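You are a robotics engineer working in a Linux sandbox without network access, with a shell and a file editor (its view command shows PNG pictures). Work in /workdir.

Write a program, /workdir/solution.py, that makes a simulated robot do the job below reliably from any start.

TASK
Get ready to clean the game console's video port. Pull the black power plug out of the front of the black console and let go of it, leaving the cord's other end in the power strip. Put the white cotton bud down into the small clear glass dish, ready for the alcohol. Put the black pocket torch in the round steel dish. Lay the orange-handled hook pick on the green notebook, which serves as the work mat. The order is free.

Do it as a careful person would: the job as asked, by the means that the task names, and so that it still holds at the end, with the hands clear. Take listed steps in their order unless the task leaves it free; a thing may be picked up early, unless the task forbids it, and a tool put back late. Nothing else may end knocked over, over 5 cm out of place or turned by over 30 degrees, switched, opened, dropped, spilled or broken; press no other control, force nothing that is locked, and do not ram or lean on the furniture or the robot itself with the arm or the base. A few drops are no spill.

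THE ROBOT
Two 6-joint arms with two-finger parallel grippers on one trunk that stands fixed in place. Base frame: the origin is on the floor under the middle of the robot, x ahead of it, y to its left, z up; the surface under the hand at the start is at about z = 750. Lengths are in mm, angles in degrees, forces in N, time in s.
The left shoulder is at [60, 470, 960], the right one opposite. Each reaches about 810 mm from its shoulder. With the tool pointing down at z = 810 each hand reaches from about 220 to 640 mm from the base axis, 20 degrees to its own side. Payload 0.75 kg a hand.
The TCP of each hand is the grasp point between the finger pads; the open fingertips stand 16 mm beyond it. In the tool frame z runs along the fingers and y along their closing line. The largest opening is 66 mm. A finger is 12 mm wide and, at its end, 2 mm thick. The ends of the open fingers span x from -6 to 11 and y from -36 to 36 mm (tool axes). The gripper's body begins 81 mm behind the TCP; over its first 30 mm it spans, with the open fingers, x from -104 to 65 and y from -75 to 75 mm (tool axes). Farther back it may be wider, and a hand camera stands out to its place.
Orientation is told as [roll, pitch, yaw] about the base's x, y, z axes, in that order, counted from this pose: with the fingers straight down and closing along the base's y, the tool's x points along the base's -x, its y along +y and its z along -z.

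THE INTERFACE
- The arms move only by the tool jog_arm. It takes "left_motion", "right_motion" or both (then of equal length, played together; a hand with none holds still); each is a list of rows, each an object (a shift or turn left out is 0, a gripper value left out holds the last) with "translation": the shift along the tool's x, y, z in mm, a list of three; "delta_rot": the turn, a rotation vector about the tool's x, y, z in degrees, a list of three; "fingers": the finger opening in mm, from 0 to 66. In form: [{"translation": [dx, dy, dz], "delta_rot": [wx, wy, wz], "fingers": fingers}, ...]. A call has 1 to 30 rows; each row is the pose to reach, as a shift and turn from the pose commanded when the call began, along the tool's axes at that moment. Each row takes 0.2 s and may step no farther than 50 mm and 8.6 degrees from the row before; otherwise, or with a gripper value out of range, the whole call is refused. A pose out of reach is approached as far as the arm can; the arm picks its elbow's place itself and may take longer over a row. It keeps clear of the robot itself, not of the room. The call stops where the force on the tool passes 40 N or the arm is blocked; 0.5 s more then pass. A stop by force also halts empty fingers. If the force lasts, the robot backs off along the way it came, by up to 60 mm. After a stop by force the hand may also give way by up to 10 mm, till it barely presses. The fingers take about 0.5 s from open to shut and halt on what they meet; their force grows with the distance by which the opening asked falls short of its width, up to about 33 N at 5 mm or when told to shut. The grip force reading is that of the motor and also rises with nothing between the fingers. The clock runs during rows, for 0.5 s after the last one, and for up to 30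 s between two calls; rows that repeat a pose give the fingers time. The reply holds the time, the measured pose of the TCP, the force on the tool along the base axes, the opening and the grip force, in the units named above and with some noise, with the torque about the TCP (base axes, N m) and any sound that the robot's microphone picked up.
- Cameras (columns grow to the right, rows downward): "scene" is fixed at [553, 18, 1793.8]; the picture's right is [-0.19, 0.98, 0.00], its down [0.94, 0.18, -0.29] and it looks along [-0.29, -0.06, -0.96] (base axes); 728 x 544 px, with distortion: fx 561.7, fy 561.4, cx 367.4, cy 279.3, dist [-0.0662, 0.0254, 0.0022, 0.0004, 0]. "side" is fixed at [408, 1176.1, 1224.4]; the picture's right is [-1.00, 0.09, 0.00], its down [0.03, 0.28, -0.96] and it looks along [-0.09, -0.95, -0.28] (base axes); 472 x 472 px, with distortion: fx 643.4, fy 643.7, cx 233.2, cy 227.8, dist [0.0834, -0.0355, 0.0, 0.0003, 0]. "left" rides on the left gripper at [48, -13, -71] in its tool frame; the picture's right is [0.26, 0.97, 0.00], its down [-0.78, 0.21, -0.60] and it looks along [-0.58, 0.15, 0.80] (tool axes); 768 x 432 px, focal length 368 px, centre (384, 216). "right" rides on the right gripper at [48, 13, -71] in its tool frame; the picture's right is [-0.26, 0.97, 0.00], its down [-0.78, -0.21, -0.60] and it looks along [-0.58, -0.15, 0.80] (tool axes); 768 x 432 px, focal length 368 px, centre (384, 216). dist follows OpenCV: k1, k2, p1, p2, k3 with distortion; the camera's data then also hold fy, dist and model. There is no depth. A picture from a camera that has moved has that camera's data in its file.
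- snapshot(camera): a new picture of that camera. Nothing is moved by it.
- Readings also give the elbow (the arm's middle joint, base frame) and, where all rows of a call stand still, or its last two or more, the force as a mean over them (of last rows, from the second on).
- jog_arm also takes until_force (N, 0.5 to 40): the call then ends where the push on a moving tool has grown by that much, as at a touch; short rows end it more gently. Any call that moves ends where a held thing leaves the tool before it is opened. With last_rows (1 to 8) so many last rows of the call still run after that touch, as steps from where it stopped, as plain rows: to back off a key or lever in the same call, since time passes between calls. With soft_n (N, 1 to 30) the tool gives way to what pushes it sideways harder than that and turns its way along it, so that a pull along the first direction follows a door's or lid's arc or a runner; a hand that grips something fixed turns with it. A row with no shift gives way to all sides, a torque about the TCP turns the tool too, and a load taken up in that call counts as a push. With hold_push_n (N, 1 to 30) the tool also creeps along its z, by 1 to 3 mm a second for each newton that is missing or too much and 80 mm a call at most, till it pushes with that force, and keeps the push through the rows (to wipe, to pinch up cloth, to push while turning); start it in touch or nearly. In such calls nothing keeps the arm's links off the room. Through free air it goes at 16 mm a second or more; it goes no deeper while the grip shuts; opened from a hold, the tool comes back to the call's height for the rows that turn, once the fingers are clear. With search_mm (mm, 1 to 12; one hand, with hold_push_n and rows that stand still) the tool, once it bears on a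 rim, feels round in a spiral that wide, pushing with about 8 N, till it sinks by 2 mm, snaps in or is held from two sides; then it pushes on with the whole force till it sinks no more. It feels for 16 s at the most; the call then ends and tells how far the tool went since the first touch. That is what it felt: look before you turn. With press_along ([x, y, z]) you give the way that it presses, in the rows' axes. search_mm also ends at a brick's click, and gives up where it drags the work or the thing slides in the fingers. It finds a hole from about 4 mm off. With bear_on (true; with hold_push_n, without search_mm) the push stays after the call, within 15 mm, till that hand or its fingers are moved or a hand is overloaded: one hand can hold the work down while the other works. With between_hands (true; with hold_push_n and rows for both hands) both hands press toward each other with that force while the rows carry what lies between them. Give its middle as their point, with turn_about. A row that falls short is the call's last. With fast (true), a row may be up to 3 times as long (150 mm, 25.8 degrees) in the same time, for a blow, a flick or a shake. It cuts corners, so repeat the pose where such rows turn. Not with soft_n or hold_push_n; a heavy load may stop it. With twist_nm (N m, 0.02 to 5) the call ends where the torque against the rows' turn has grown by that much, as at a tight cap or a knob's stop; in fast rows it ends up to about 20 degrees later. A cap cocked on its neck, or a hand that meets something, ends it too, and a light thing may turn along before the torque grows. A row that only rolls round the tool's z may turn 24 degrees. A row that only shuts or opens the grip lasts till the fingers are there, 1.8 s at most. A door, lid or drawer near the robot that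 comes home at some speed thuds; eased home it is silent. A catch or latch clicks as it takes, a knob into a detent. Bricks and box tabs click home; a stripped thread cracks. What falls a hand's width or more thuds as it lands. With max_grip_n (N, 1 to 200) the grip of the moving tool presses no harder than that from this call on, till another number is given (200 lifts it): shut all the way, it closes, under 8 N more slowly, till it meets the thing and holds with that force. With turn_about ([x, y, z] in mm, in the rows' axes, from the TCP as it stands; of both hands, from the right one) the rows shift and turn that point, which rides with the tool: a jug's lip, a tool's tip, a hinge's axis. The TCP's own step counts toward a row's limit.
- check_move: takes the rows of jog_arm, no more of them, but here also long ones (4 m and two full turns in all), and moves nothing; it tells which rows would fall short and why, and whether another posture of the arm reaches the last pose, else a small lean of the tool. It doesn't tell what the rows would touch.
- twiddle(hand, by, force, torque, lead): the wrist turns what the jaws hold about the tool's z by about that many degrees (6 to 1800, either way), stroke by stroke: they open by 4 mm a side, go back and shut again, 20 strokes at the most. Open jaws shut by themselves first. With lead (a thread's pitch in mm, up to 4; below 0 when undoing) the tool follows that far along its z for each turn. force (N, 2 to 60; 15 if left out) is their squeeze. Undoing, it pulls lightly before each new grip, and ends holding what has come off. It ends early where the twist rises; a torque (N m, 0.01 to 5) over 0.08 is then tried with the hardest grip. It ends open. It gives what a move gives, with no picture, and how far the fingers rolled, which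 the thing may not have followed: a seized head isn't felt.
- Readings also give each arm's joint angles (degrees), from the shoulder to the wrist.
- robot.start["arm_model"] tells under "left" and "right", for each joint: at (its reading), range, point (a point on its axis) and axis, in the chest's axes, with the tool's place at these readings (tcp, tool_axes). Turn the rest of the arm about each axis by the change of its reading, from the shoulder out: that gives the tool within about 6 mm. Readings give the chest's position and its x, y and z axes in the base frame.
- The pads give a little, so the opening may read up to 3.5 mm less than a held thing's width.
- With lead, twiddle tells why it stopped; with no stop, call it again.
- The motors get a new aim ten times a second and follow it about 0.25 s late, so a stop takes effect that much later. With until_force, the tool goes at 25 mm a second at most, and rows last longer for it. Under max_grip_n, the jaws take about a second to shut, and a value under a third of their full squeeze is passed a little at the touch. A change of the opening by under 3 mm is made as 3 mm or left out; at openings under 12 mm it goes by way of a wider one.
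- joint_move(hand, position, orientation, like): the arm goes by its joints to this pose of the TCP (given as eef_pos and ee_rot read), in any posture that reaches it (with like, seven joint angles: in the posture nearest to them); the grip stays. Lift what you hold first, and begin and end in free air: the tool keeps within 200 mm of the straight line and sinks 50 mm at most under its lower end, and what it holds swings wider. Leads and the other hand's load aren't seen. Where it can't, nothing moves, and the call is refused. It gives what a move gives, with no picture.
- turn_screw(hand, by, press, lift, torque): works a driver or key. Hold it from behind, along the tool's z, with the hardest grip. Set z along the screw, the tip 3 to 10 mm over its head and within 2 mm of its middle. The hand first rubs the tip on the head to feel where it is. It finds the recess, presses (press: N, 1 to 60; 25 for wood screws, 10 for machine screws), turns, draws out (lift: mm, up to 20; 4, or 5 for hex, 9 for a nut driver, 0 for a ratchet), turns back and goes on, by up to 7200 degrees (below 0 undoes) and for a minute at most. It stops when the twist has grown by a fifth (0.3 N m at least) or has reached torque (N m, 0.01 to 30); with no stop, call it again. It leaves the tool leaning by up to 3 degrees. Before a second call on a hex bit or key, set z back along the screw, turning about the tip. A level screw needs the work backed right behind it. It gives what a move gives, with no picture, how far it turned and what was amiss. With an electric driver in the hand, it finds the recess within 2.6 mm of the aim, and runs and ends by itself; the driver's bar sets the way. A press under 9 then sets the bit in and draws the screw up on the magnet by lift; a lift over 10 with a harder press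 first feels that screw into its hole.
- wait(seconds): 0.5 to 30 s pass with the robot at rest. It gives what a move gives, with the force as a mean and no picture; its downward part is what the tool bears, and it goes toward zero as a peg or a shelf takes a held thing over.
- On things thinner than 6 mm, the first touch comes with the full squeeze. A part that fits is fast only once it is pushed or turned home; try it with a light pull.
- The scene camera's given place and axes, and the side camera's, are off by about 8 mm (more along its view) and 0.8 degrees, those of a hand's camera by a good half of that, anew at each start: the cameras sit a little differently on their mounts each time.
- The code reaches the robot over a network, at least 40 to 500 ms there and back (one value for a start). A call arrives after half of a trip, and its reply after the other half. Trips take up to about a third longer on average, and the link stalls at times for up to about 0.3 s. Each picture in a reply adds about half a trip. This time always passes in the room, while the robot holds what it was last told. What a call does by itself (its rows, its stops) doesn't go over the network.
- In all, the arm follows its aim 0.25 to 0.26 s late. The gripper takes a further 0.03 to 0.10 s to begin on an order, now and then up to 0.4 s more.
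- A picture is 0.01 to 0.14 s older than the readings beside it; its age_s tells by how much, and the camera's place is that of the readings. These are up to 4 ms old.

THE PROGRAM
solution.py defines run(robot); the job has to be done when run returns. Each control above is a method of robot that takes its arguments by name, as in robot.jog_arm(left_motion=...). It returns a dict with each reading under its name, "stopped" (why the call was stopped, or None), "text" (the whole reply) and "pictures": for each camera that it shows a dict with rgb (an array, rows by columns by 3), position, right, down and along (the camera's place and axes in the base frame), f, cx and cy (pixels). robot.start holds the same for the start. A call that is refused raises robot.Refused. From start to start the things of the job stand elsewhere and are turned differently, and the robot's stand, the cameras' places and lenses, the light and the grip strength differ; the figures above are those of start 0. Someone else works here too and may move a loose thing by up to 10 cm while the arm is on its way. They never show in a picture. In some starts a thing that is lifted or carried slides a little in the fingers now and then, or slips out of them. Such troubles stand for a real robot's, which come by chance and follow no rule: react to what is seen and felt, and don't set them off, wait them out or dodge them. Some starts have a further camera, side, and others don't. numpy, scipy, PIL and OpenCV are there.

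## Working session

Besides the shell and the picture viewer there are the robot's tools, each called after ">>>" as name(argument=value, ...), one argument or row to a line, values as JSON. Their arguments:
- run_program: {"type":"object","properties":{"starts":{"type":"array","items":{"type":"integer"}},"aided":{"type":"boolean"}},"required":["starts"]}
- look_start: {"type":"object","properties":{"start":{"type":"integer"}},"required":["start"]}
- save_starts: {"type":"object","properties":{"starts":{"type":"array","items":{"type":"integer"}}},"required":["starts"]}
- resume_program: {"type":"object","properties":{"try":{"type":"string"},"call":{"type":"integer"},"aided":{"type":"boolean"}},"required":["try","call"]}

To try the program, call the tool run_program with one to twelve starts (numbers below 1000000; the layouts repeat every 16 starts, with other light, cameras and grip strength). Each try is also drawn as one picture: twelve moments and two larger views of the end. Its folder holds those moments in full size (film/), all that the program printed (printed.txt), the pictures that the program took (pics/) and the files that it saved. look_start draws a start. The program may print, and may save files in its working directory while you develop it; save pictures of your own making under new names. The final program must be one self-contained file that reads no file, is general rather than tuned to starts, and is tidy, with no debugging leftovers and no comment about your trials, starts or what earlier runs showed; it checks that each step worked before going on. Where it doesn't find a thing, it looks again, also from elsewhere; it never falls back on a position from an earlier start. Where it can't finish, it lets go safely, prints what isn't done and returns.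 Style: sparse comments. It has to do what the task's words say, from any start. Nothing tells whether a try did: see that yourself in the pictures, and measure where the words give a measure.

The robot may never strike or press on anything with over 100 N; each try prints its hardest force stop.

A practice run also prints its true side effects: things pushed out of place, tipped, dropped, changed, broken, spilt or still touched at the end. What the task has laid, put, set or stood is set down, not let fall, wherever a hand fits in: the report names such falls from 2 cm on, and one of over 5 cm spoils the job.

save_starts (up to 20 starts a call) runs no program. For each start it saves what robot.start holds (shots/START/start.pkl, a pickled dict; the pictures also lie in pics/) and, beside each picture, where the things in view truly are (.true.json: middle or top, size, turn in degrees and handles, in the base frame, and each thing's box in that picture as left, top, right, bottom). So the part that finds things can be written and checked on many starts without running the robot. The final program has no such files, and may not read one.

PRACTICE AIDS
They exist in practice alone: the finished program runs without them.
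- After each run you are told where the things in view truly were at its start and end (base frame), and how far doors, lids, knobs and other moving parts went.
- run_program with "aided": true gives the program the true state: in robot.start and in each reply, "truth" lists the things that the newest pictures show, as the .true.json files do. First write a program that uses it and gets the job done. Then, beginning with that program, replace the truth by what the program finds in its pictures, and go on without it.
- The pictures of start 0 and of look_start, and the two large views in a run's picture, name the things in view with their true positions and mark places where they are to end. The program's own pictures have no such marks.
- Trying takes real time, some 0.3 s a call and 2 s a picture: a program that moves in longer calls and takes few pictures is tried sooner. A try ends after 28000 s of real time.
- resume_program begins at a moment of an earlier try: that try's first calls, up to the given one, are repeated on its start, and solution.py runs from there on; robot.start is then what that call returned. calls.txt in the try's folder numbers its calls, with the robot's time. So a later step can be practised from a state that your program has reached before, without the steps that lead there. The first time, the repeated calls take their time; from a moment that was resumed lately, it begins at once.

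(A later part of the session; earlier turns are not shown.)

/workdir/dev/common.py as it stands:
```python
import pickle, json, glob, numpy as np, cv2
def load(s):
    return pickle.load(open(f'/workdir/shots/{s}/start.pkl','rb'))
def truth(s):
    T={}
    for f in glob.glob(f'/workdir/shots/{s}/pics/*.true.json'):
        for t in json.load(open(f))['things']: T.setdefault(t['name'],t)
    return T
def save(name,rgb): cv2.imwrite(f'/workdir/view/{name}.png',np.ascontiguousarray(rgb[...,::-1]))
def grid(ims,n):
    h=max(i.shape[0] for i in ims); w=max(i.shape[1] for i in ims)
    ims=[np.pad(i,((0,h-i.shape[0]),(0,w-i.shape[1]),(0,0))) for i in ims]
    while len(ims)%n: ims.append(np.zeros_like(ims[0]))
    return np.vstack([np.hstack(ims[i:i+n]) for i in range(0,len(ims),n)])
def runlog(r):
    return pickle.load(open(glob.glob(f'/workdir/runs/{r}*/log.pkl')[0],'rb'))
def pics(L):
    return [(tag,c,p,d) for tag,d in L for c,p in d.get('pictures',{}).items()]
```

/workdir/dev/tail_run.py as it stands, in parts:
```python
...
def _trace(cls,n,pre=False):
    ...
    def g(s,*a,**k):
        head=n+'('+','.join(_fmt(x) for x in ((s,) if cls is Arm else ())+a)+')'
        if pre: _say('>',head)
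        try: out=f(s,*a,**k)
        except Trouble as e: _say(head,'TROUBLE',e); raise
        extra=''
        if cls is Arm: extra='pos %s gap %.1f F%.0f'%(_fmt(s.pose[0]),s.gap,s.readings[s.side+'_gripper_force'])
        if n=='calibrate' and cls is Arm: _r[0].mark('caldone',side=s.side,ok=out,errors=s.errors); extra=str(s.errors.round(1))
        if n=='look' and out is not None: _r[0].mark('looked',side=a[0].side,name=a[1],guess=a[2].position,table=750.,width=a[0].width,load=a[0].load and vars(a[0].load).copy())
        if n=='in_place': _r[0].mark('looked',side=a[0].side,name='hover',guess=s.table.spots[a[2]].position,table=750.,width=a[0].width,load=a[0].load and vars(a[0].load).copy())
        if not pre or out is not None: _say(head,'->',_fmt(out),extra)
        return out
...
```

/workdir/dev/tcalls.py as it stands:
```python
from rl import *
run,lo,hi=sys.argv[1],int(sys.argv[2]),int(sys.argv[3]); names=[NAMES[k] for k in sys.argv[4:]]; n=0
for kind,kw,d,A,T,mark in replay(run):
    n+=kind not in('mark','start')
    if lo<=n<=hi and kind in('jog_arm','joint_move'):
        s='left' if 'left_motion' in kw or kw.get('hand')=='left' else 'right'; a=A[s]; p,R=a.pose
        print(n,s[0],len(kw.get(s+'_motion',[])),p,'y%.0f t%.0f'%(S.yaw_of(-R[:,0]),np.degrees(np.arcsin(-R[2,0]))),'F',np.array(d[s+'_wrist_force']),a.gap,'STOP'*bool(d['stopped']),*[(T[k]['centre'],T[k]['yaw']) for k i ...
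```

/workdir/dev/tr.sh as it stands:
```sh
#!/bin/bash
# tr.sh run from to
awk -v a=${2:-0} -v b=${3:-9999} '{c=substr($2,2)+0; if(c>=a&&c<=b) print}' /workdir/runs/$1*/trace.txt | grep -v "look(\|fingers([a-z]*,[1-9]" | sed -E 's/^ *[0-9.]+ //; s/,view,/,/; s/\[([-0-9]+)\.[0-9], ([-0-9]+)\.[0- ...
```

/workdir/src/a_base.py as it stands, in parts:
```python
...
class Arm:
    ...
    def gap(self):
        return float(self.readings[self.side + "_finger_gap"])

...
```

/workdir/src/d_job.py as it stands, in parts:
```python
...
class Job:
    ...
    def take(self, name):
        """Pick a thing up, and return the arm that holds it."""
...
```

>>> run_program(
  starts=[1001,1002,1008,1009,1010,1011,1012,1013,1014,1015],
)

```text
start 1001: the program ran to its end; ended at 417 s after 240 calls; force stops 1, the hardest at 40 N; side effects: none; picture: runs/034_start1001/film.png
truly, at the start (base frame, mm): console power plug middle [607.0, -98.0, 779.0], turned -90.0 degrees; cotton bud middle [420.0, 79.0, 752.0], turned -74.0 degrees; small glass dish middle [404.0, -83.0, 767.0], turned 71.0 degrees; pocket torch middle [431.0, -220.0, 760.0], turned -91.0 degrees; steel parts dish middle [269.0, -202.0, 771.0], turned 94.0 degrees; hook pick middle [240.0, 15.0, 758.0], turned -90.0 degrees; notebook middle [304.0, 298.0, 756.0], turned 164.0 degrees; torch button middle [430.0, -235.0, 770.0], slid to -0.0 (shut 0.0, open 2.0); wooden toothpick middle [465.0, -253.0, 753.0], turned 13.0 degrees; bottle cap middle [635.0, -322.0, 937.0], turned -102.0 degrees; alcohol bottle middle [635.0, -322.0, 846.0], turned -102.0 degrees; console video plug middle [515.0, 97.0, 755.0], turned -140.0 degrees; console power cord middle [642.0, -154.0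, 763.0]; console power button middle [672.0, -84.0, 807.0], slid to -0.0 (shut 0.0, open 2.0); power strip switch middle [722.0, -225.0, 783.0], turned to 12.0 degrees (shut -12.0, open 12.0)
truly, at the end (base frame, mm): console power plug middle [587.0, -121.0, 760.0], turned -79.0 degrees; cotton bud middle [404.0, -95.0, 779.0], turned -90.0 degrees; small glass dish middle [404.0, -83.0, 767.0], turned 71.0 degrees; pocket torch middle [269.0, -197.0, 774.0], turned -71.0 degrees; steel parts dish middle [269.0, -202.0, 771.0], turned 94.0 degrees; hook pick middle [304.0, 298.0, 771.0], turned -111.0 degrees; notebook middle [304.0, 298.0, 756.0], turned 164.0 degrees; number two button middle [482.0, 544.0, 779.0], slid to -0.0 (shut 0.0, open 2.0); number three button middle [482.0, 525.0, 779.0], slid to -0.0 (shut 0.0, open 2.0); number one button middle [482.0, 563.0, 779.0], slid to -0.0 (shut 0.0, open 2.0); number four button middle [482.0, 506.0, 779.0], slid to -0.0 (shut 0.0, open 2.0); left thumb stick middle [507.0, 579.0, 791.0], turned to 0.0 degrees (shut 0.0, open 20.0); right thumb stick middle [507.0, 491.0, 791.0], turned to 0.0 degrees (shut 0.0, open 20.0); link button middle [506.0, 535.0, 779.0], slid to -0.0 (shut 0.0, open 2.0); game controller middle [480.0, 535.0, 764.0], turned -90.0 degrees; left stick dome middle [507.0, 579.0, 778.0], turned to -0.0 degrees (shut 0.0, open 20.0)
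truly, parts that move: torch button slides from 0 (shut) to 2 (open) mm: -0 at the start, -0 to -0 on the way, -0 at the end; console power button slides from 0 (shut) to 2 (open) mm: -0 at the start, -0 to -0 on the way, -0 at the end; power strip switch turns from -12 (shut) to 12 (open) degrees: 12 at the start, 12 to 12 on the way, 12 at the end; number two button slides from 0 (shut) to 2 (open) mm: -0 at the start, -0 to -0 on the way, -0 at the end; number three button slides from 0 (shut) to 2 (open) mm: -0 at the start, -0 to -0 on the way, -0 at the end; number one button slides from 0 (shut) to 2 (open) mm: -0 at the start, -0 to -0 on the way, -0 at the end; number four button slides from 0 (shut) to 2 (open) mm: -0 at the start, -0 to -0 on the way, -0 at the end; left thumb stick turns from 0 (shut) to 20 (open) degrees: 0 at the start, 0 to 0 on the way, 0 at the end

start 1002: the program ran to its end; ended at 524 s after 287 calls; force stops 0; side effects: none; picture: runs/034_start1002/film.png
truly, at the start (base frame, mm): console power plug middle [657.0, -148.0, 779.0], turned -90.0 degrees; cotton bud middle [443.0, 53.0, 752.0], turned 95.0 degrees; small glass dish middle [534.0, -211.0, 767.0], turned 12.0 degrees; pocket torch middle [481.0, -270.0, 760.0], turned -91.0 degrees; steel parts dish middle [329.0, -322.0, 771.0], turned -56.0 degrees; hook pick middle [445.0, -88.0, 758.0], turned -130.0 degrees; notebook middle [306.0, 118.0, 756.0], turned 180.0 degrees; console video plug middle [565.0, 47.0, 755.0], turned -140.0 degrees; torch button middle [480.0, -285.0, 770.0], slid to -0.0 (shut 0.0, open 2.0); wooden toothpick middle [515.0, -303.0, 753.0], turned 13.0 degrees; bottle cap middle [685.0, -372.0, 937.0],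 turned -102.0 degrees; video lead middle [662.0, 201.0, 754.0]; console power button middle [722.0, -134.0, 807.0], slid to -0.0 (shut 0.0, open 2.0); alcohol bottle middle [685.0, -372.0, 846.0], turned -102.0 degrees
truly, at the end (base frame, mm): console power plug middle [638.0, -170.0, 760.0], turned -74.0 degrees; cotton bud middle [528.0, -200.0, 779.0], turned 110.0 degrees; small glass dish middle [533.0, -211.0, 767.0], turned 11.0 degrees; pocket torch middle [329.0, -319.0, 774.0], turned -90.0 degrees; steel parts dish middle [329.0, -322.0, 771.0], turned -56.0 degrees; hook pick middle [309.0, 124.0, 771.0], turned -100.0 degrees; notebook middle [306.0, 118.0, 756.0], turned 180.0 degrees; number one button middle [532.0, 513.0, 779.0], slid to -0.0 (shut 0.0, open 2.0); number two button middle [532.0, 494.0, 779.0], slid to -0.0 (shut 0.0, open 2.0); number three button middle [532.0, 475.0, 779.0], slid to -0.0 (shut 0.0, open 2.0); left thumb stick middle [557.0, 529.0, 791.0], turned to 0.0 degrees (shut 0.0, open 20.0); number four button middle [532.0, 456.0, 779.0], slid to -0.0 (shut 0.0, open 2.0); left stick dome middle [557.0, 529.0, 778.0], turned to -0.0 degrees (shut 0.0, open 20.0); game controller middle [530.0, 485.0, 764.0], turned -90.0 degrees; link button middle [556.0, 485.0, 779.0], slid to -0.0 (shut 0.0, open 2.0); right thumb stick middle [557.0, 441.0, 791.0], turned to 0.0 degrees (shut 0.0, open 20.0)
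truly, parts that move: torch button slides from 0 (shut) to 2 (open) mm: -0 at the start, -0 to -0 on the way, -0 at the end; console power button slides from 0 (shut) to 2 (open) mm: -0 at the start, -0 to -0 on the way, -0 at the end; number one button slides from 0 (shut) to 2 (open) mm: -0 at the start, -0 to -0 on the way, -0 at the end; number two button slides from 0 (shut) to 2 (open) mm: -0 at the start, -0 to -0 on the way, -0 at the end; number three button slides from 0 (shut) to 2 (open) mm: -0 at the start, -0 to -0 on the way, -0 at the end; left thumb stick turns from 0 (shut) to 20 (open) degrees: 0 at the start, 0 to 0 on the way, 0 at the end; number four button slides from 0 (shut) to 2 (open) mm: -0 at the start, -0 to -0 on the way, -0 at the end; left stick dome turns from 0 (shut) to 20 (open) degrees: -0 at the start, -0 to -0 on the way, -0 at the end

start 1008: the program ran to its end; ended at 471 s after 247 calls; force stops 1, the hardest at 40 N; side effects: none; picture: runs/034_start1008/film.png
truly, at the start (base frame, mm): console power plug middle [607.0, -98.0, 779.0], turned -90.0 degrees; cotton bud middle [327.0, -23.0, 752.0], turned -99.0 degrees; small glass dish middle [387.0, -82.0, 767.0], turned 152.0 degrees; pocket torch middle [431.0, -220.0, 760.0], turned -91.0 degrees; steel parts dish middle [298.0, -316.0, 771.0], turned 102.0 degrees; hook pick middle [233.0, -80.0, 758.0], turned 79.0 degrees; notebook middle [325.0, 236.0, 756.0], turned 155.0 degrees; bottle cap middle [635.0, -322.0, 937.0], turned -102.0 degrees; torch button middle [430.0, -235.0, 770.0], slid to -0.0 (shut 0.0, open 2.0); wooden toothpick middle [465.0, -252.0, 753.0], turned 13.0 degrees; alcohol bottle middle [635.0, -322.0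, 846.0], turned -102.0 degrees; console video plug middle [515.0, 97.0, 755.0], turned -140.0 degrees; console power cord middle [642.0, -154.0, 763.0]; console power button middle [672.0, -84.0, 807.0], slid to -0.0 (shut 0.0, open 2.0); power strip switch middle [722.0, -225.0, 783.0], turned to 12.0 degrees (shut -12.0, open 12.0)
truly, at the end (base frame, mm): console power plug middle [582.0, -121.0, 760.0], turned -73.0 degrees; cotton bud middle [399.0, -84.0, 779.0], turned 160.0 degrees; small glass dish middle [387.0, -82.0, 767.0], turned 152.0 degrees; pocket torch middle [299.0, -311.0, 774.0], turned -90.0 degrees; steel parts dish middle [298.0, -316.0, 771.0], turned 102.0 degrees; hook pick middle [317.0, 238.0, 771.0], turned 70.0 degrees; notebook middle [325.0, 236.0, 756.0], turned 155.0 degrees; left thumb stick middle [507.0, 579.0, 791.0], turned to 0.0 degrees (shut 0.0, open 20.0); right thumb stick middle [507.0, 491.0, 791.0], turned to 0.0 degrees (shut 0.0, open 20.0); game controller middle [480.0, 535.0, 764.0], turned -90.0 degrees; left stick dome middle [507.0, 579.0, 778.0], turned to 0.0 degrees (shut 0.0, open 20.0); right stick dome middle [507.0, 491.0, 778.0], turned to 0.0 degrees (shut 0.0, open 20.0); torch button middle [299.0, -325.0, 784.0], slid to -0.0 (shut 0.0, open 2.0); flowered mug middle [509.0, -770.0, 802.0], turned -131.0 degrees; small usb plug middle [576.0, 448.0, 754.0], turned 175.0 degrees; bottle cap middle [635.0, -322.0, 937.0], turned -102.0 degrees
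truly, parts that move: torch button slides from 0 (shut) to 2 (open) mm: -0 at the start, -0 to -0 on the way, -0 at the end; console power button slides from 0 (shut) to 2 (open) mm: -0 at the start, -0 to -0 on the way, -0 at the end; power strip switch turns from -12 (shut) to 12 (open) degrees: 12 at the start, 12 to 12 on the way, 12 at the end; number two button slides from 0 (shut) to 2 (open) mm: -0 at the start, -0 to -0 on the way, -0 at the end; number three button slides from 0 (shut) to 2 (open) mm: -0 at the start, -0 to -0 on the way, -0 at the end; number one button slides from 0 (shut) to 2 (open) mm: -0 at the start, -0 to -0 on the way, -0 at the end; number four button slides from 0 (shut) to 2 (open) mm: -0 at the start, -0 to -0 on the way, -0 at the end; left thumb stick turns from 0 (shut) to 20 (open) degrees: 0 at the start, 0 to 0 on the way, 0 at the end

start 1009: the program ran to its end; ended at 577 s after 306 calls; force stops 1, the hardest at 40 N; side effects: none; picture: runs/034_start1009/film.png
truly, at the start (base frame, mm): console power plug middle [607.0, -98.0, 779.0], turned -90.0 degrees; cotton bud middle [314.0, 52.0, 752.0], turned -20.0 degrees; small glass dish middle [489.0, -17.0, 767.0], turned 123.0 degrees; pocket torch middle [431.0, -220.0, 760.0], turned -91.0 degrees; steel parts dish middle [309.0, -276.0, 771.0], turned 96.0 degrees; hook pick middle [346.0, -73.0, 758.0], turned 31.0 degrees; notebook middle [349.0, 267.0, 756.0], turned -178.0 degrees; torch button middle [430.0, -235.0, 770.0], slid to -0.0 (shut 0.0, open 2.0); wooden toothpick middle [465.0, -253.0, 753.0], turned 13.0 degrees; bottle cap middle [635.0, -322.0, 937.0], turned -102.0 degrees; console video plug middle [515.0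, 97.0, 755.0], turned -140.0 degrees; alcohol bottle middle [635.0, -322.0, 846.0], turned -102.0 degrees; console power cord middle [642.0, -154.0, 763.0]; console power button middle [672.0, -84.0, 807.0], slid to -0.0 (shut 0.0, open 2.0); video lead middle [612.0, 251.0, 754.0]; power strip switch middle [722.0, -225.0, 783.0], turned to 12.0 degrees (shut -12.0, open 12.0)
truly, at the end (base frame, mm): console power plug middle [585.0, -120.0, 760.0], turned -75.0 degrees; cotton bud middle [501.0, -18.0, 779.0], turned 179.0 degrees; small glass dish middle [489.0, -17.0, 767.0], turned 123.0 degrees; pocket torch middle [311.0, -280.0, 774.0], turned -90.0 degrees; steel parts dish middle [309.0, -276.0, 771.0], turned 96.0 degrees; hook pick middle [343.0, 266.0, 771.0], turned 90.0 degrees; notebook middle [350.0, 266.0, 756.0], turned -178.0 degrees; number two button middle [482.0, 544.0, 779.0], slid to -0.0 (shut 0.0, open 2.0); number three button middle [482.0, 525.0, 779.0], slid to -0.0 (shut 0.0, open 2.0); number one button middle [482.0, 563.0, 779.0], slid to -0.0 (shut 0.0, open 2.0); number four button middle [482.0, 506.0, 779.0], slid to -0.0 (shut 0.0, open 2.0); left thumb stick middle [507.0, 579.0, 791.0], turned to 0.0 degrees (shut 0.0, open 20.0); right thumb stick middle [507.0, 491.0, 791.0], turned to 0.0 degrees (shut 0.0, open 20.0); link button middle [506.0, 535.0, 779.0], slid to -0.0 (shut 0.0, open 2.0); game controller middle [480.0, 535.0, 764.0], turned -90.0 degrees; left stick dome middle [507.0, 579.0, 778.0], turned to 0.0 degrees (shut 0.0, open 20.0)
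truly, parts that move: torch button slides from 0 (shut) to 2 (open) mm: -0 at the start, -0 to -0 on the way, -0 at the end; console power button slides from 0 (shut) to 2 (open) mm: -0 at the start, -0 to -0 on the way, -0 at the end; power strip switch turns from -12 (shut) to 12 (open) degrees: 12 at the start, 12 to 12 on the way, 12 at the end; number two button slides from 0 (shut) to 2 (open) mm: -0 at the start, -0 to -0 on the way, -0 at the end; number three button slides from 0 (shut) to 2 (open) mm: -0 at the start, -0 to -0 on the way, -0 at the end; number one button slides from 0 (shut) to 2 (open) mm: -0 at the start, -0 to -0 on the way, -0 at the end; number four button slides from 0 (shut) to 2 (open) mm: -0 at the start, -0 to -0 on the way, -0 at the end; left thumb stick turns from 0 (shut) to 20 (open) degrees: 0 at the start, 0 to 0 on the way, 0 at the end

start 1010: the program ran to its end; ended at 492 s after 277 calls; force stops 0; side effects: none; picture: runs/034_start1010/film.png
truly, at the start (base frame, mm): console power plug middle [657.0, -148.0, 779.0], turned -90.0 degrees; cotton bud middle [405.0, 8.0, 752.0], turned -65.0 degrees; small glass dish middle [323.0, -141.0, 767.0], turned 73.0 degrees; pocket torch middle [481.0, -270.0, 760.0], turned -91.0 degrees; steel parts dish middle [339.0, -387.0, 771.0], turned 56.0 degrees; hook pick middle [386.0, -214.0, 758.0], turned 172.0 degrees; notebook middle [337.0, 211.0, 756.0], turned -86.0 degrees; console video plug middle [565.0, 47.0, 755.0], turned -140.0 degrees; torch button middle [480.0, -285.0, 770.0], slid to -0.0 (shut 0.0, open 2.0); wooden toothpick middle [515.0, -303.0, 753.0], turned 13.0 degrees; bottle cap middle [685.0, -372.0, 937.0],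 turned -102.0 degrees; video lead middle [662.0, 201.0, 754.0]; console power button middle [722.0, -134.0, 807.0], slid to -0.0 (shut 0.0, open 2.0)
truly, at the end (base frame, mm): console power plug middle [635.0, -174.0, 760.0], turned -78.0 degrees; cotton bud middle [331.0, -150.0, 779.0], turned -51.0 degrees; small glass dish middle [323.0, -141.0, 767.0], turned 73.0 degrees; pocket torch middle [339.0, -379.0, 774.0], turned -100.0 degrees; steel parts dish middle [337.0, -386.0, 771.0], turned 54.0 degrees; hook pick middle [335.0, 204.0, 771.0], turned -180.0 degrees; notebook middle [337.0, 211.0, 756.0], turned -86.0 degrees; torch button middle [336.0, -394.0, 784.0], slid to -0.0 (shut 0.0, open 2.0); number one button middle [532.0, 513.0, 779.0], slid to -0.0 (shut 0.0, open 2.0); number two button middle [532.0, 494.0, 779.0], slid to -0.0 (shut 0.0, open 2.0); number three button middle [532.0, 475.0, 779.0], slid to -0.0 (shut 0.0, open 2.0); number four button middle [532.0, 456.0, 779.0], slid to -0.0 (shut 0.0, open 2.0); game controller middle [530.0, 485.0, 764.0], turned -90.0 degrees; right thumb stick middle [557.0, 441.0, 791.0], turned to 0.0 degrees (shut 0.0, open 20.0); right stick dome middle [557.0, 441.0, 778.0], turned to 0.0 degrees (shut 0.0, open 20.0); bottle cap middle [685.0, -372.0, 937.0], turned -102.0 degrees
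truly, parts that move: torch button slides from 0 (shut) to 2 (open) mm: -0 at the start, -0 to -0 on the way, -0 at the end; console power button slides from 0 (shut) to 2 (open) mm: -0 at the start, -0 to -0 on the way, -0 at the end; number one button slides from 0 (shut) to 2 (open) mm: -0 at the start, -0 to -0 on the way, -0 at the end; number two button slides from 0 (shut) to 2 (open) mm: -0 at the start, -0 to -0 on the way, -0 at the end; number three button slides from 0 (shut) to 2 (open) mm: -0 at the start, -0 to -0 on the way, -0 at the end; number four button slides from 0 (shut) to 2 (open) mm: -0 at the start, -0 to -0 on the way, -0 at the end; right thumb stick turns from 0 (shut) to 20 (open) degrees: 0 at the start, 0 to 0 on the way, 0 at the end; right stick dome turns from 0 (shut) to 20 (open) degrees: 0 at the start, 0 to 0 on the way, 0 at the end

start 1011: the program ran to its end; ended at 557 s after 307 calls; force stops 1, the hardest at 40 N; side effects: none; picture: runs/034_start1011/film.png
truly, at the start (base frame, mm): console power plug middle [657.0, -148.0, 779.0], turned -90.0 degrees; cotton bud middle [276.0, 23.0, 752.0], turned 110.0 degrees; small glass dish middle [488.0, -101.0, 767.0], turned -133.0 degrees; pocket torch middle [481.0, -270.0, 760.0], turned -91.0 degrees; steel parts dish middle [314.0, -403.0, 771.0], turned 77.0 degrees; hook pick middle [341.0, -158.0, 758.0], turned 63.0 degrees; notebook middle [344.0, 175.0, 756.0], turned -80.0 degrees; bottle cap middle [685.0, -372.0, 937.0], turned -102.0 degrees; torch button middle [480.0, -285.0, 770.0], slid to -0.0 (shut 0.0, open 2.0); wooden toothpick middle [515.0, -303.0, 753.0], turned 13.0 degrees; alcohol bottle middle [685.0, -372.0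, 846.0], turned -102.0 degrees; console power cord middle [692.0, -204.0, 763.0]; console video plug middle [565.0, 47.0, 755.0], turned -140.0 degrees; power strip switch middle [772.0, -275.0, 783.0], turned to 12.0 degrees (shut -12.0, open 12.0); console power button middle [722.0, -134.0, 807.0], slid to -0.0 (shut 0.0, open 2.0); blue case lid middle [745.0, -506.0, 763.0], turned to -0.0 degrees (shut 0.0, open 178.0)
truly, at the end (base frame, mm): console power plug middle [636.0, -173.0, 760.0], turned -78.0 degrees; cotton bud middle [498.0, -107.0, 779.0], turned 151.0 degrees; small glass dish middle [488.0, -101.0, 767.0], turned -133.0 degrees; pocket torch middle [312.0, -402.0, 774.0], turned -111.0 degrees; steel parts dish middle [314.0, -403.0, 771.0], turned 77.0 degrees; hook pick middle [344.0, 176.0, 771.0], turned 10.0 degrees; notebook middle [344.0, 175.0, 756.0], turned -80.0 degrees; torch button middle [307.0, -415.0, 784.0], slid to -0.0 (shut 0.0, open 2.0); number one button middle [532.0, 513.0, 779.0], slid to -0.0 (shut 0.0, open 2.0); number two button middle [532.0, 494.0, 779.0], slid to -0.0 (shut 0.0, open 2.0); left thumb stick middle [557.0, 529.0, 791.0], turned to 0.0 degrees (shut 0.0, open 20.0); number four button middle [532.0, 456.0, 779.0], slid to -0.0 (shut 0.0, open 2.0); left stick dome middle [557.0, 529.0, 778.0], turned to 0.0 degrees (shut 0.0, open 20.0); game controller middle [530.0, 485.0, 764.0], turned -90.0 degrees; link button middle [556.0, 485.0, 779.0], slid to -0.0 (shut 0.0, open 2.0); right thumb stick middle [557.0, 441.0, 791.0], turned to 0.0 degrees (shut 0.0, open 20.0)
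truly, parts that move: torch button slides from 0 (shut) to 2 (open) mm: -0 at the start, -0 to -0 on the way, -0 at the end; power strip switch turns from -12 (shut) to 12 (open) degrees: 12 at the start, 12 to 12 on the way, 12 at the end; console power button slides from 0 (shut) to 2 (open) mm: -0 at the start, -0 to -0 on the way, -0 at the end; blue case lid turns from 0 (shut) to 178 (open) degrees: -0 at the start, -0 to -0 on the way, -0 at the end; number one button slides from 0 (shut) to 2 (open) mm: -0 at the start, -0 to -0 on the way, -0 at the end; number two button slides from 0 (shut) to 2 (open) mm: -0 at the start, -0 to -0 on the way, -0 at the end; left thumb stick turns from 0 (shut) to 20 (open) degrees: 0 at the start, 0 to 0 on the way, 0 at the end; number four button slides from 0 (shut) to 2 (open) mm: -0 at the start, -0 to -0 on the way, -0 at the end

start 1012: the program ran to its end; ended at 519 s after 251 calls; force stops 0; side effects: none; picture: runs/034_start1012/film.png
truly, at the start (base frame, mm): console power plug middle [607.0, -98.0, 779.0], turned -90.0 degrees; cotton bud middle [379.0, -11.0, 752.0], turned -137.0 degrees; small glass dish middle [385.0, -96.0, 767.0], turned -76.0 degrees; pocket torch middle [431.0, -220.0, 760.0], turned -91.0 degrees; steel parts dish middle [261.0, -214.0, 771.0], turned -97.0 degrees; hook pick middle [224.0, -1.0, 758.0], turned -101.0 degrees; notebook middle [303.0, 284.0, 756.0], turned 89.0 degrees; torch button middle [430.0, -235.0, 770.0], slid to -0.0 (shut 0.0, open 2.0); wooden toothpick middle [465.0, -253.0, 753.0], turned 13.0 degrees; console video plug middle [515.0, 97.0, 755.0], turned -140.0 degrees; bottle cap middle [635.0, -322.0, 937.0],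 turned -102.0 degrees; alcohol bottle middle [635.0, -322.0, 846.0], turned -102.0 degrees; console power cord middle [642.0, -154.0, 763.0]; console power button middle [672.0, -84.0, 807.0], slid to -0.0 (shut 0.0, open 2.0); video lead middle [612.0, 251.0, 754.0]
truly, at the end (base frame, mm): console power plug middle [584.0, -119.0, 760.0], turned -75.0 degrees; cotton bud middle [395.0, -102.0, 779.0], turned 150.0 degrees; small glass dish middle [385.0, -96.0, 767.0], turned -76.0 degrees; pocket torch middle [254.0, -212.0, 774.0], turned -72.0 degrees; steel parts dish middle [261.0, -214.0, 771.0], turned -97.0 degrees; hook pick middle [300.0, 291.0, 771.0], turned 0.0 degrees; notebook middle [303.0, 284.0, 756.0], turned 89.0 degrees; number two button middle [482.0, 544.0, 779.0], slid to -0.0 (shut 0.0, open 2.0); number three button middle [482.0, 525.0, 779.0], slid to -0.0 (shut 0.0, open 2.0); number one button middle [482.0, 563.0, 779.0], slid to -0.0 (shut 0.0, open 2.0); number four button middle [482.0, 506.0, 779.0], slid to -0.0 (shut 0.0, open 2.0); left thumb stick middle [507.0, 579.0, 791.0], turned to 0.0 degrees (shut 0.0, open 20.0); right thumb stick middle [507.0, 491.0, 791.0], turned to 0.0 degrees (shut 0.0, open 20.0); link button middle [506.0, 535.0, 779.0], slid to -0.0 (shut 0.0, open 2.0); game controller middle [480.0, 535.0, 764.0], turned -90.0 degrees; left stick dome middle [507.0, 579.0, 778.0], turned to 0.0 degrees (shut 0.0, open 20.0)
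truly, parts that move: torch button slides from 0 (shut) to 2 (open) mm: -0 at the start, -0 to -0 on the way, -0 at the end; console power button slides from 0 (shut) to 2 (open) mm: -0 at the start, -0 to -0 on the way, -0 at the end; number two button slides from 0 (shut) to 2 (open) mm: -0 at the start, -0 to -0 on the way, -0 at the end; number three button slides from 0 (shut) to 2 (open) mm: -0 at the start, -0 to -0 on the way, -0 at the end; number one button slides from 0 (shut) to 2 (open) mm: -0 at the start, -0 to -0 on the way, -0 at the end; number four button slides from 0 (shut) to 2 (open) mm: -0 at the start, -0 to -0 on the way, -0 at the end; left thumb stick turns from 0 (shut) to 20 (open) degrees: 0 at the start, 0 to 0 on the way, 0 at the end; right thumb stick turns from 0 (shut) to 20 (open) degrees: 0 at the start, 0 to 0 on the way, 0 at the end

start 1013: the program ran to its end; ended at 503 s after 274 calls; force stops 1, the hardest at 40 N; side effects: none; picture: runs/034_start1013/film.png
truly, at the start (base frame, mm): console power plug middle [657.0, -148.0, 779.0], turned -90.0 degrees; cotton bud middle [290.0, -4.0, 752.0], turned -136.0 degrees; small glass dish middle [529.0, -232.0, 767.0], turned 94.0 degrees; pocket torch middle [481.0, -270.0, 760.0], turned -91.0 degrees; steel parts dish middle [336.0, -340.0, 771.0], turned -34.0 degrees; hook pick middle [362.0, -130.0, 758.0], turned -17.0 degrees; notebook middle [356.0, 166.0, 756.0], turned 102.0 degrees; torch button middle [480.0, -285.0, 770.0], slid to -0.0 (shut 0.0, open 2.0); wooden toothpick middle [515.0, -302.0, 753.0], turned 13.0 degrees; bottle cap middle [685.0, -372.0, 937.0], turned -102.0 degrees; alcohol bottle middle [685.0, -372.0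, 846.0], turned -102.0 degrees; console video plug middle [565.0, 47.0, 755.0], turned -140.0 degrees; console power cord middle [692.0, -204.0, 763.0]; blue case lid middle [745.0, -506.0, 763.0], turned to -0.0 degrees (shut 0.0, open 178.0); disc case middle [745.0, -505.0, 756.0], turned -90.0 degrees
truly, at the end (base frame, mm): console power plug middle [633.0, -173.0, 760.0], turned -76.0 degrees; cotton bud middle [526.0, -220.0, 779.0], turned 110.0 degrees; small glass dish middle [529.0, -232.0, 767.0], turned 94.0 degrees; pocket torch middle [332.0, -334.0, 774.0], turned -90.0 degrees; steel parts dish middle [336.0, -340.0, 771.0], turned -34.0 degrees; hook pick middle [358.0, 169.0, 771.0], turned 10.0 degrees; notebook middle [356.0, 166.0, 756.0], turned 102.0 degrees; torch button middle [332.0, -349.0, 784.0], slid to -0.0 (shut 0.0, open 2.0); number one button middle [532.0, 514.0, 779.0], slid to -0.0 (shut 0.0, open 2.0); number two button middle [532.0, 495.0, 779.0], slid to -0.0 (shut 0.0, open 2.0); number three button middle [532.0, 476.0, 779.0], slid to -0.0 (shut 0.0, open 2.0); left thumb stick middle [557.0, 529.0, 791.0], turned to 0.0 degrees (shut 0.0, open 20.0); number four button middle [532.0, 457.0, 779.0], slid to -0.0 (shut 0.0, open 2.0); left stick dome middle [557.0, 529.0, 778.0], turned to 0.0 degrees (shut 0.0, open 20.0); game controller middle [530.0, 485.0, 764.0], turned -90.0 degrees; link button middle [556.0, 485.0, 779.0], slid to -0.0 (shut 0.0, open 2.0)
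truly, parts that move: torch button slides from 0 (shut) to 2 (open) mm: -0 at the start, -0 to -0 on the way, -0 at the end; blue case lid turns from 0 (shut) to 178 (open) degrees: -0 at the start, -0 to -0 on the way, -0 at the end; number one button slides from 0 (shut) to 2 (open) mm: -0 at the start, -0 to -0 on the way, -0 at the end; number two button slides from 0 (shut) to 2 (open) mm: -0 at the start, -0 to -0 on the way, -0 at the end; number three button slides from 0 (shut) to 2 (open) mm: -0 at the start, -0 to -0 on the way, -0 at the end; left thumb stick turns from 0 (shut) to 20 (open) degrees: 0 at the start, 0 to 0 on the way, 0 at the end; number four button slides from 0 (shut) to 2 (open) mm: -0 at the start, -0 to -0 on the way, -0 at the end; left stick dome turns from 0 (shut) to 20 (open) degrees: 0 at the start, 0 to 0 on the way, 0 at the end

start 1014: the program ran to its end; ended at 483 s after 246 calls; force stops 0; side effects: none; picture: runs/034_start1014/film.png
truly, at the start (base frame, mm): console power plug middle [607.0, -198.0, 779.0], turned -90.0 degrees; cotton bud middle [407.0, -88.0, 752.0], turned 158.0 degrees; small glass dish middle [362.0, -194.0, 767.0], turned 41.0 degrees; pocket torch middle [431.0, -320.0, 760.0], turned -91.0 degrees; steel parts dish middle [302.0, -417.0, 771.0], turned 7.0 degrees; hook pick middle [249.0, -132.0, 758.0], turned 179.0 degrees; notebook middle [307.0, 75.0, 756.0], turned 26.0 degrees; console video plug middle [515.0, -3.0, 755.0], turned -140.0 degrees; bottle cap middle [635.0, -422.0, 937.0], turned -102.0 degrees; torch button middle [430.0, -335.0, 770.0], slid to -0.0 (shut 0.0, open 2.0); wooden toothpick middle [465.0, -352.0, 753.0], turned 13.0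 degrees; alcohol bottle middle [635.0, -422.0, 846.0], turned -102.0 degrees; video lead middle [612.0, 152.0, 754.0]; console power button middle [672.0, -184.0, 807.0], slid to -0.0 (shut 0.0, open 2.0)
truly, at the end (base frame, mm): console power plug middle [584.0, -220.0, 760.0], turned -76.0 degrees; cotton bud middle [353.0, -186.0, 779.0], turned 141.0 degrees; small glass dish middle [362.0, -194.0, 767.0], turned 41.0 degrees; pocket torch middle [302.0, -411.0, 774.0], turned -101.0 degrees; steel parts dish middle [302.0, -417.0, 771.0], turned 7.0 degrees; hook pick middle [305.0, 78.0, 771.0], turned 110.0 degrees; notebook middle [306.0, 75.0, 756.0], turned 26.0 degrees; torch button middle [299.0, -425.0, 784.0], slid to -0.0 (shut 0.0, open 2.0); number one button middle [482.0, 463.0, 779.0], slid to -0.0 (shut 0.0, open 2.0); left thumb stick middle [507.0, 479.0, 791.0], turned to 0.0 degrees (shut 0.0, open 20.0); number two button middle [482.0, 444.0, 779.0], slid to -0.0 (shut 0.0, open 2.0); left stick dome middle [507.0, 479.0, 778.0], turned to -0.0 degrees (shut 0.0, open 20.0); number three button middle [482.0, 425.0, 779.0], slid to -0.0 (shut 0.0, open 2.0); number four button middle [482.0, 406.0, 779.0], slid to -0.0 (shut 0.0, open 2.0); link button middle [506.0, 435.0, 779.0], slid to -0.0 (shut 0.0, open 2.0); game controller middle [480.0, 435.0, 764.0], turned -90.0 degrees
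truly, parts that move: torch button slides from 0 (shut) to 2 (open) mm: -0 at the start, -0 to -0 on the way, -0 at the end; console power button slides from 0 (shut) to 2 (open) mm: -0 at the start, -0 to -0 on the way, -0 at the end; left thumb stick turns from 0 (shut) to 20 (open) degrees: 0 at the start, 0 to 0 on the way, 0 at the end; number one button slides from 0 (shut) to 2 (open) mm: -0 at the start, -0 to -0 on the way, -0 at the end; number two button slides from 0 (shut) to 2 (open) mm: -0 at the start, -0 to -0 on the way, -0 at the end; number three button slides from 0 (shut) to 2 (open) mm: -0 at the start, -0 to -0 on the way, -0 at the end; left stick dome turns from 0 (shut) to 20 (open) degrees: -0 at the start, -0 to -0 on the way, -0 at the end; number four button slides from 0 (shut) to 2 (open) mm: -0 at the start, -0 to -0 on the way, -0 at the end

start 1015: the program ran to its end; ended at 420 s after 232 calls; force stops 0; side effects: none; picture: runs/034_start1015/film.png
truly, at the start (base frame, mm): console power plug middle [657.0, -248.0, 779.0], turned -90.0 degrees; cotton bud middle [298.0, -165.0, 752.0], turned 24.0 degrees; small glass dish middle [485.0, -186.0, 767.0], turned -104.0 degrees; pocket torch middle [481.0, -370.0, 760.0], turned -91.0 degrees; steel parts dish middle [351.0, -372.0, 771.0], turned -101.0 degrees; hook pick middle [326.0, -240.0, 758.0], turned -168.0 degrees; notebook middle [404.0, 124.0, 756.0], turned 10.0 degrees; console video plug middle [565.0, -53.0, 755.0], turned -140.0 degrees; torch button middle [480.0, -385.0, 770.0], slid to -0.0 (shut 0.0, open 2.0); wooden toothpick middle [515.0, -402.0, 753.0], turned 13.0 degrees; bottle cap middle [685.0, -472.0, 937.0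], turned -102.0 degrees; video lead middle [662.0, 102.0, 754.0]
truly, at the end (base frame, mm): console power plug middle [640.0, -266.0, 760.0], turned -79.0 degrees; cotton bud middle [482.0, -174.0, 779.0], turned -62.0 degrees; small glass dish middle [485.0, -186.0, 767.0], turned -104.0 degrees; pocket torch middle [349.0, -366.0, 774.0], turned -81.0 degrees; steel parts dish middle [351.0, -372.0, 771.0], turned -101.0 degrees; hook pick middle [410.0, 130.0, 771.0], turned 78.0 degrees; notebook middle [404.0, 124.0, 756.0], turned 10.0 degrees; torch button middle [351.0, -381.0, 784.0], slid to -0.0 (shut 0.0, open 2.0); left thumb stick middle [557.0, 429.0, 791.0], turned to 0.0 degrees (shut 0.0, open 20.0); number two button middle [532.0, 394.0, 779.0], slid to -0.0 (shut 0.0, open 2.0); left stick dome middle [557.0, 429.0, 778.0], turned to -0.0 degrees (shut 0.0, open 20.0); number three button middle [532.0, 375.0, 779.0], slid to -0.0 (shut 0.0, open 2.0); game controller middle [530.0, 385.0, 764.0], turned -90.0 degrees; number four button middle [532.0, 356.0, 779.0], slid to -0.0 (shut 0.0, open 2.0); link button middle [556.0, 385.0, 779.0], slid to -0.0 (shut 0.0, open 2.0); wooden toothpick middle [517.0, -403.0, 751.0], turned 13.0 degrees
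truly, parts that move: torch button slides from 0 (shut) to 2 (open) mm: -0 at the start, -0 to -0 on the way, -0 at the end; left thumb stick turns from 0 (shut) to 20 (open) degrees: 0 at the start, 0 to 0 on the way, 0 at the end; number two button slides from 0 (shut) to 2 (open) mm: -0 at the start, -0 to -0 on the way, -0 at the end; left stick dome turns from 0 (shut) to 20 (open) degrees: -0 at the start, -0 to -0 on the way, -0 at the end; number three button slides from 0 (shut) to 2 (open) mm: -0 at the start, -0 to -0 on the way, -0 at the end; number four button slides from 0 (shut) to 2 (open) mm: -0 at the start, -0 to -0 on the way, -0 at the end; link button slides from 0 (shut) to 2 (open) mm: -0 at the start, -0 to -0 on the way, -0 at the end; right thumb stick turns from 0 (shut) to 20 (open) degrees: 0 at the start, 0 to 0 on the way, 0 at the end
```

```bash
cd /workdir; grep -H "TROUBLE\|STOPPED\|EXC\|in_place.*False\|way_clear.*False\|calibrate.*False" runs/034_*/trace.txt runs/027_start100[02-7]/trace.txt | sed -E 's/runs\/0(..)_start/\1 /; s/\/trace.txt: *[0-9.]+//; s/\(([a-z]*),[^)]*\)+/(\1)/' | cut -c1-150; cat runs/034_*/printed.txt | head
```

```text
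34 1001 c116 STOPPED right stopped in row 4 (right hand): the force on the tool passed its limit at 40 N (the readings are from after the stop); the c
34 1008 c114 STOPPED right stopped in row 4 (right hand): the force on the tool passed its limit at 40 N (the readings are from after the stop); the c
34 1009 c129 STOPPED right stopped in row 4 (right hand): the force on the tool passed its limit at 40 N (the readings are from after the stop); the c
34 1009 c221 STOPPED left stopped in row 20 (left hand): the held thing left the tool; the commanded pose is now the measured one pos [482.3, -32.2, 8
34 1009 c221 deliver(left) TROUBLE the left arm was stopped: stopped in row 20 (left hand): the held thing left the tool; the commanded pose is now th
34 1011 c66 in_place(right) -> False 
34 1011 c127 STOPPED right stopped in row 4 (right hand): the force on the tool passed its limit at 40 N (the readings are from after the stop); the c
34 1012 c179 way_clear(left) -> False 
34 1012 c193 way_clear(left) -> False 
34 1013 c118 STOPPED right stopped in row 3 (right hand): the force on the tool passed its limit at 40 N (the readings are from after the stop); the c
34 1013 c205 STOPPED right stopped in row 10 (right hand): the held thing left the tool; the commanded pose is now the measured one pos [423.8, -125.0
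34 1013 c205 look(right),R(y-50 t-0),..) TROUBLE the right arm was stopped: stopped in row 10 (right hand): the held thing left the tool; the commande
34 1013 c205 deliver(right) TROUBLE the right arm was stopped: stopped in row 10 (right hand): the held thing left the tool; the commanded pose is now
27 1003 c109 STOPPED right stopped in row 4 (right hand): the force on the tool passed its limit at 40 N (the readings are from after the stop); the c
27 1004 c64 in_place(right) -> False 
27 1004 c167 take(pick) TROUBLE the fingers met something above the pick
27 1004 c250 STOPPED right stopped in row 11 (right hand): the held thing left the tool; the commanded pose is now the measured one pos [429.5, -225.3
27 1004 c250 deliver(right) TROUBLE the right arm was stopped: stopped in row 11 (right hand): the held thing left the tool; the commanded pose is now
27 1005 c114 STOPPED right stopped in row 4 (right hand): the force on the tool passed its limit at 40 N (the readings are from after the stop); the c
27 1006 c119 STOPPED right stopped in row 4 (right hand): the force on the tool passed its limit at 40 N (the readings are from after the stop); the c
27 1006 c145 way_clear(left) -> False 
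27 1006 c155 way_clear(left) -> False 
27 1006 c218 STOPPED left stopped in row 7 (left hand): the held thing left the tool; the commanded pose is now the measured one pos [495.5, -72.4, 86
27 1006 c218 deliver(left) TROUBLE the left arm was stopped: stopped in row 7 (left hand): the held thing left the tool; the commanded pose is now the
27 1007 c196 STOPPED left stopped in row 7 (left hand): the held thing left the tool; the commanded pose is now the measured one pos [331.2, -11.9, 90
27 1007 c196 look(left),R(y-100 t-0),..) TROUBLE the left arm was stopped: stopped in row 7 (left hand): the held thing left the tool; the commanded p
27 1007 c196 deliver(left) TROUBLE the left arm was stopped: stopped in row 7 (left hand): the held thing left the tool; the commanded pose is now the
```

View /workdir/runs/034_start1013/film.png

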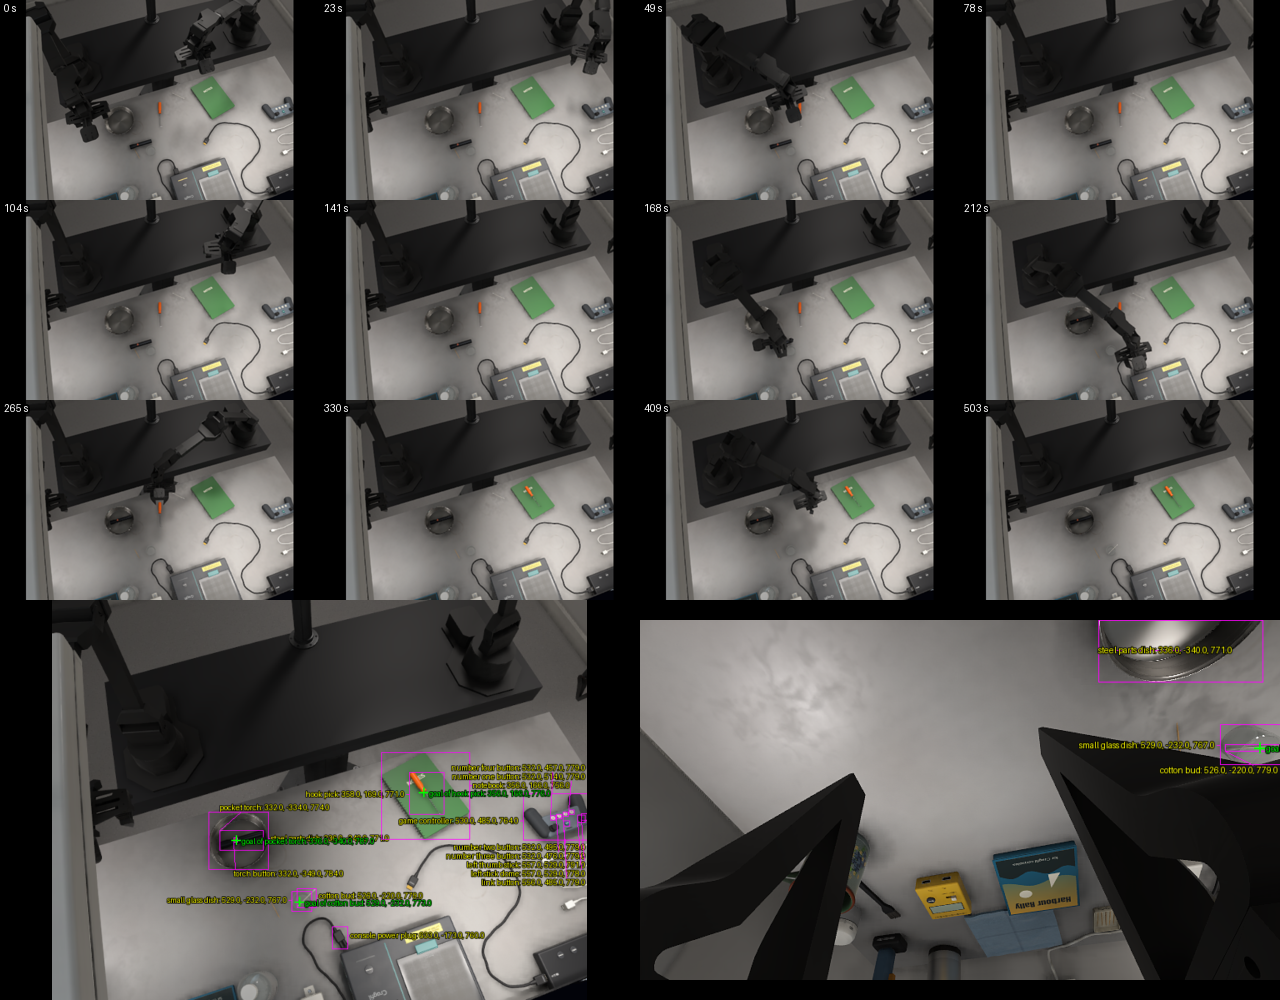

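```bash
cd /workdir/dev; python3 - <<'EOF'
from rl import *
import re
from collections import Counter
carries=Counter()
for f in sorted(glob.glob('/workdir/runs/02[3467]*/trace.txt')+glob.glob('/workdir/runs/034*/trace.txt')):
    run=f.split('/')[-2]; name=None; t0=0; k=Counter(); slips=[]
    for l in open(f):
        m=re.match(r' *([\d.]+) c(\d+) (.*)',l)
        if not m: continue
        t,c,s=float(m[1]),int(m[2]),m[3]
        if s.startswith('> take('): name=s[7:-1]
        if re.match(r'fingers\(\w+,0\)',s): t0=t; g=s[s.index('gap'):]
        if re.match(r'take\(\w+\) -> ',s): carries[name]+=1; k[name]+=1
        if s.startswith('STOPPED') and 'left the tool' in s: slips.append((name,k[name],c,t-t0,g,s.split()[1],s[s.index('pos ['):]))
    if slips:
        L=[(kind,kw,d) for kind,kw,d in runlog(run) if kind not in('mark','start')]
        for name,k,c,dt,g,side,pos in slips:
            prev=[d for _,_,d in L[:c-1] if side+'_finger_gap' in d][-1]
            print(run,name,'carry',k,'%.0fs after grip'%dt,g,'| before: gap %.1f F%.0f |'%(prev[side+'_finger_gap'],prev[side+'_gripper_force']),pos)
print(carries)
EOF
cd ..; dev/tr.sh 027_start1004 155 185
```

```text
024_start58 bud carry 1 4s after grip gap 1.1 F33 | before: gap 1.1 F33 | pos [442.6, 68.2, 826.9] gap 0.0
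024_start60 bud carry 1 10s after grip gap 1.0 F33 | before: gap 1.0 F33 | pos [390.3, -242.8, 896.6] gap 0.0
026_start64 bud carry 1 14s after grip gap 1.0 F33 | before: gap 1.0 F33 | pos [412.8, -88.3, 837.9] gap 0.0
026_start67 bud carry 1 7s after grip gap 1.0 F33 | before: gap 1.0 F33 | pos [462.1, -159.5, 925.8] gap 0.0
026_start70 bud carry 1 5s after grip gap 1.0 F33 | before: gap 1.0 F33 | pos [416.4, -129.4, 855.7] gap 0.0
027_start1001 bud carry 1 16s after grip gap 1.0 F33 | before: gap 1.0 F33 | pos [324.3, -19.2, 882.4] gap 0.0
027_start1004 bud carry 1 12s after grip gap 1.0 F33 | before: gap 1.0 F33 | pos [429.5, -225.3, 862.5] gap 0.0
027_start1006 bud carry 1 15s after grip gap 1.0 F33 | before: gap 1.0 F33 | pos [495.5, -72.4, 861.6] gap 0.0
027_start1007 bud carry 1 6s after grip gap 1.0 F33 | before: gap 1.0 F32 | pos [331.2, -11.9, 909.8] gap 0.0
034_start1009 bud carry 1 12s after grip gap 1.0 F33 | before: gap 1.0 F33 | pos [482.3, -32.2, 861.7] gap 0.0
034_start1013 bud carry 1 6s after grip gap 1.0 F33 | before: gap 1.0 F33 | pos [423.8, -125.0, 869.5] gap 0.0
Counter({'bud': 64, 'pick': 52, 'torch': 46})
c156 detect(view,pick,[241,-135,758]) -> Spot(235,-138|47 s0.95) 
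c159 in_place(left,pick) -> True 
c159 way_clear(left,[236,-133,770],R(y-135 t20)) -> True 
c167 touch(left,[236,-133,770],R(y-135 t20)) -> 6.6 pos [237.3, -135.8, 778.5] gap 36.0 F0
c167 take(pick) TROUBLE the fingers met something above the pick
c167 > recover()
c167 > release(left,36.0)
c171 is_home(pick) -> False 
c171 > take(pick)
c177 detect(view,bud,[408,-42,752]) -> Spot(406,-39|32 s0.90) 
c181 detect(view,notebook,[311,202,763]) -> Spot(310,201|100 s0.98) 
c184 detect(view,pick,[234,-138,758]) -> Spot(235,-138|47 s0.95) 
```

```bash
cd /workdir; dev/tr.sh 027_start1004 185 215; cd dev; python3 tcalls.py 027_start1004 160 168 | cut -c1-200; cd ..; grep -h "touch(" runs/02[467]*/trace.txt runs/034*/trace.txt | grep -v TROUBLE | sed -E 's/.*touch\((left|right).*-> ([-0-9.]+) .*gap ([0-9.]+).*/\1 \2 \3/' | python3 -c "
import sys,numpy as np
R=[l.split() for l in sys.stdin]
for side in('left','right'):
  for nm,lo,hi in(('open',19.6,70),('held',0,19.6)):
    a=np.array([float(r[1]) for r in R if r[0]==side and lo<=float(r[2])<hi]); print(side,nm,len(a),np.percentile(a,[0,5,50,95,100]).round(1))"
```

```text
c187 in_place(left,pick) -> True 
c187 way_clear(left,[236,-133,770],R(y-135 t20)) -> True 
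c199 touch(left,[236,-133,770],R(y-135 t20)) -> -0.3 pos [237.4, -133.4, 770.6] gap 36.0 F0
c200 fingers(left,0) -> None pos [239,-134,771] gap 15.5 F32
c201 holds(left) -> True 
c201 take(pick) -> left 
c201 > deliver(left)
c203 holds(left) -> True 
c215 touch(left,[298,172,783],R(y-112 t20)) -> 1.2 pos [300.9, 172.0, 784.6] gap 15.5 F33
c215 > release(left,36)
160 l 4 [ 236.3 -132.5  805.8] y-135 t20 F [-11.9  29.3   2.7] 36.0 
161 l 3 [ 237.5 -137.2  802.8] y-136 t20 F [-4.7 11.7  3.8] 36.0 
162 l 5 [ 237.3 -133.1  791.1] y-136 t20 F [  4.4 -10.1   4. ] 36.0 
163 l 4 [ 235.7 -132.8  783.2] y-135 t20 F [-8.  23.6  3.7] 36.0 
164 l 4 [ 236.5 -133.5  776.8] y-135 t20 F [-12.8  28.3   3.7] 36.0 
165 l 2 [ 236.7 -134.4  777.2] y-135 t20 F [-4.   9.5  4.2] 36.0 
166 l 2 [ 237.2 -135.3  777. ] y-135 t20 F [ 1.4 -2.4  4.4] 36.0 
167 l 1 [ 237.3 -135.8  778.5] y-135 t20 F [-10.9  27.5   2.4] 36.0 
168 l 2 [ 237.3 -136.   778.7] y-135 t20 F [-6.4 16.9  3.5] 41.0 
left open 55 [-3.  -2.  -0.3  2.5  6.6]
left held 39 [-4.1 -3.5 -0.3  2.3  6.6]
right open 126 [-2.5 -2.  -0.6  0.8  5.1]
right held 63 [-2.  -1.2  0.2  1.4  2.2]
```

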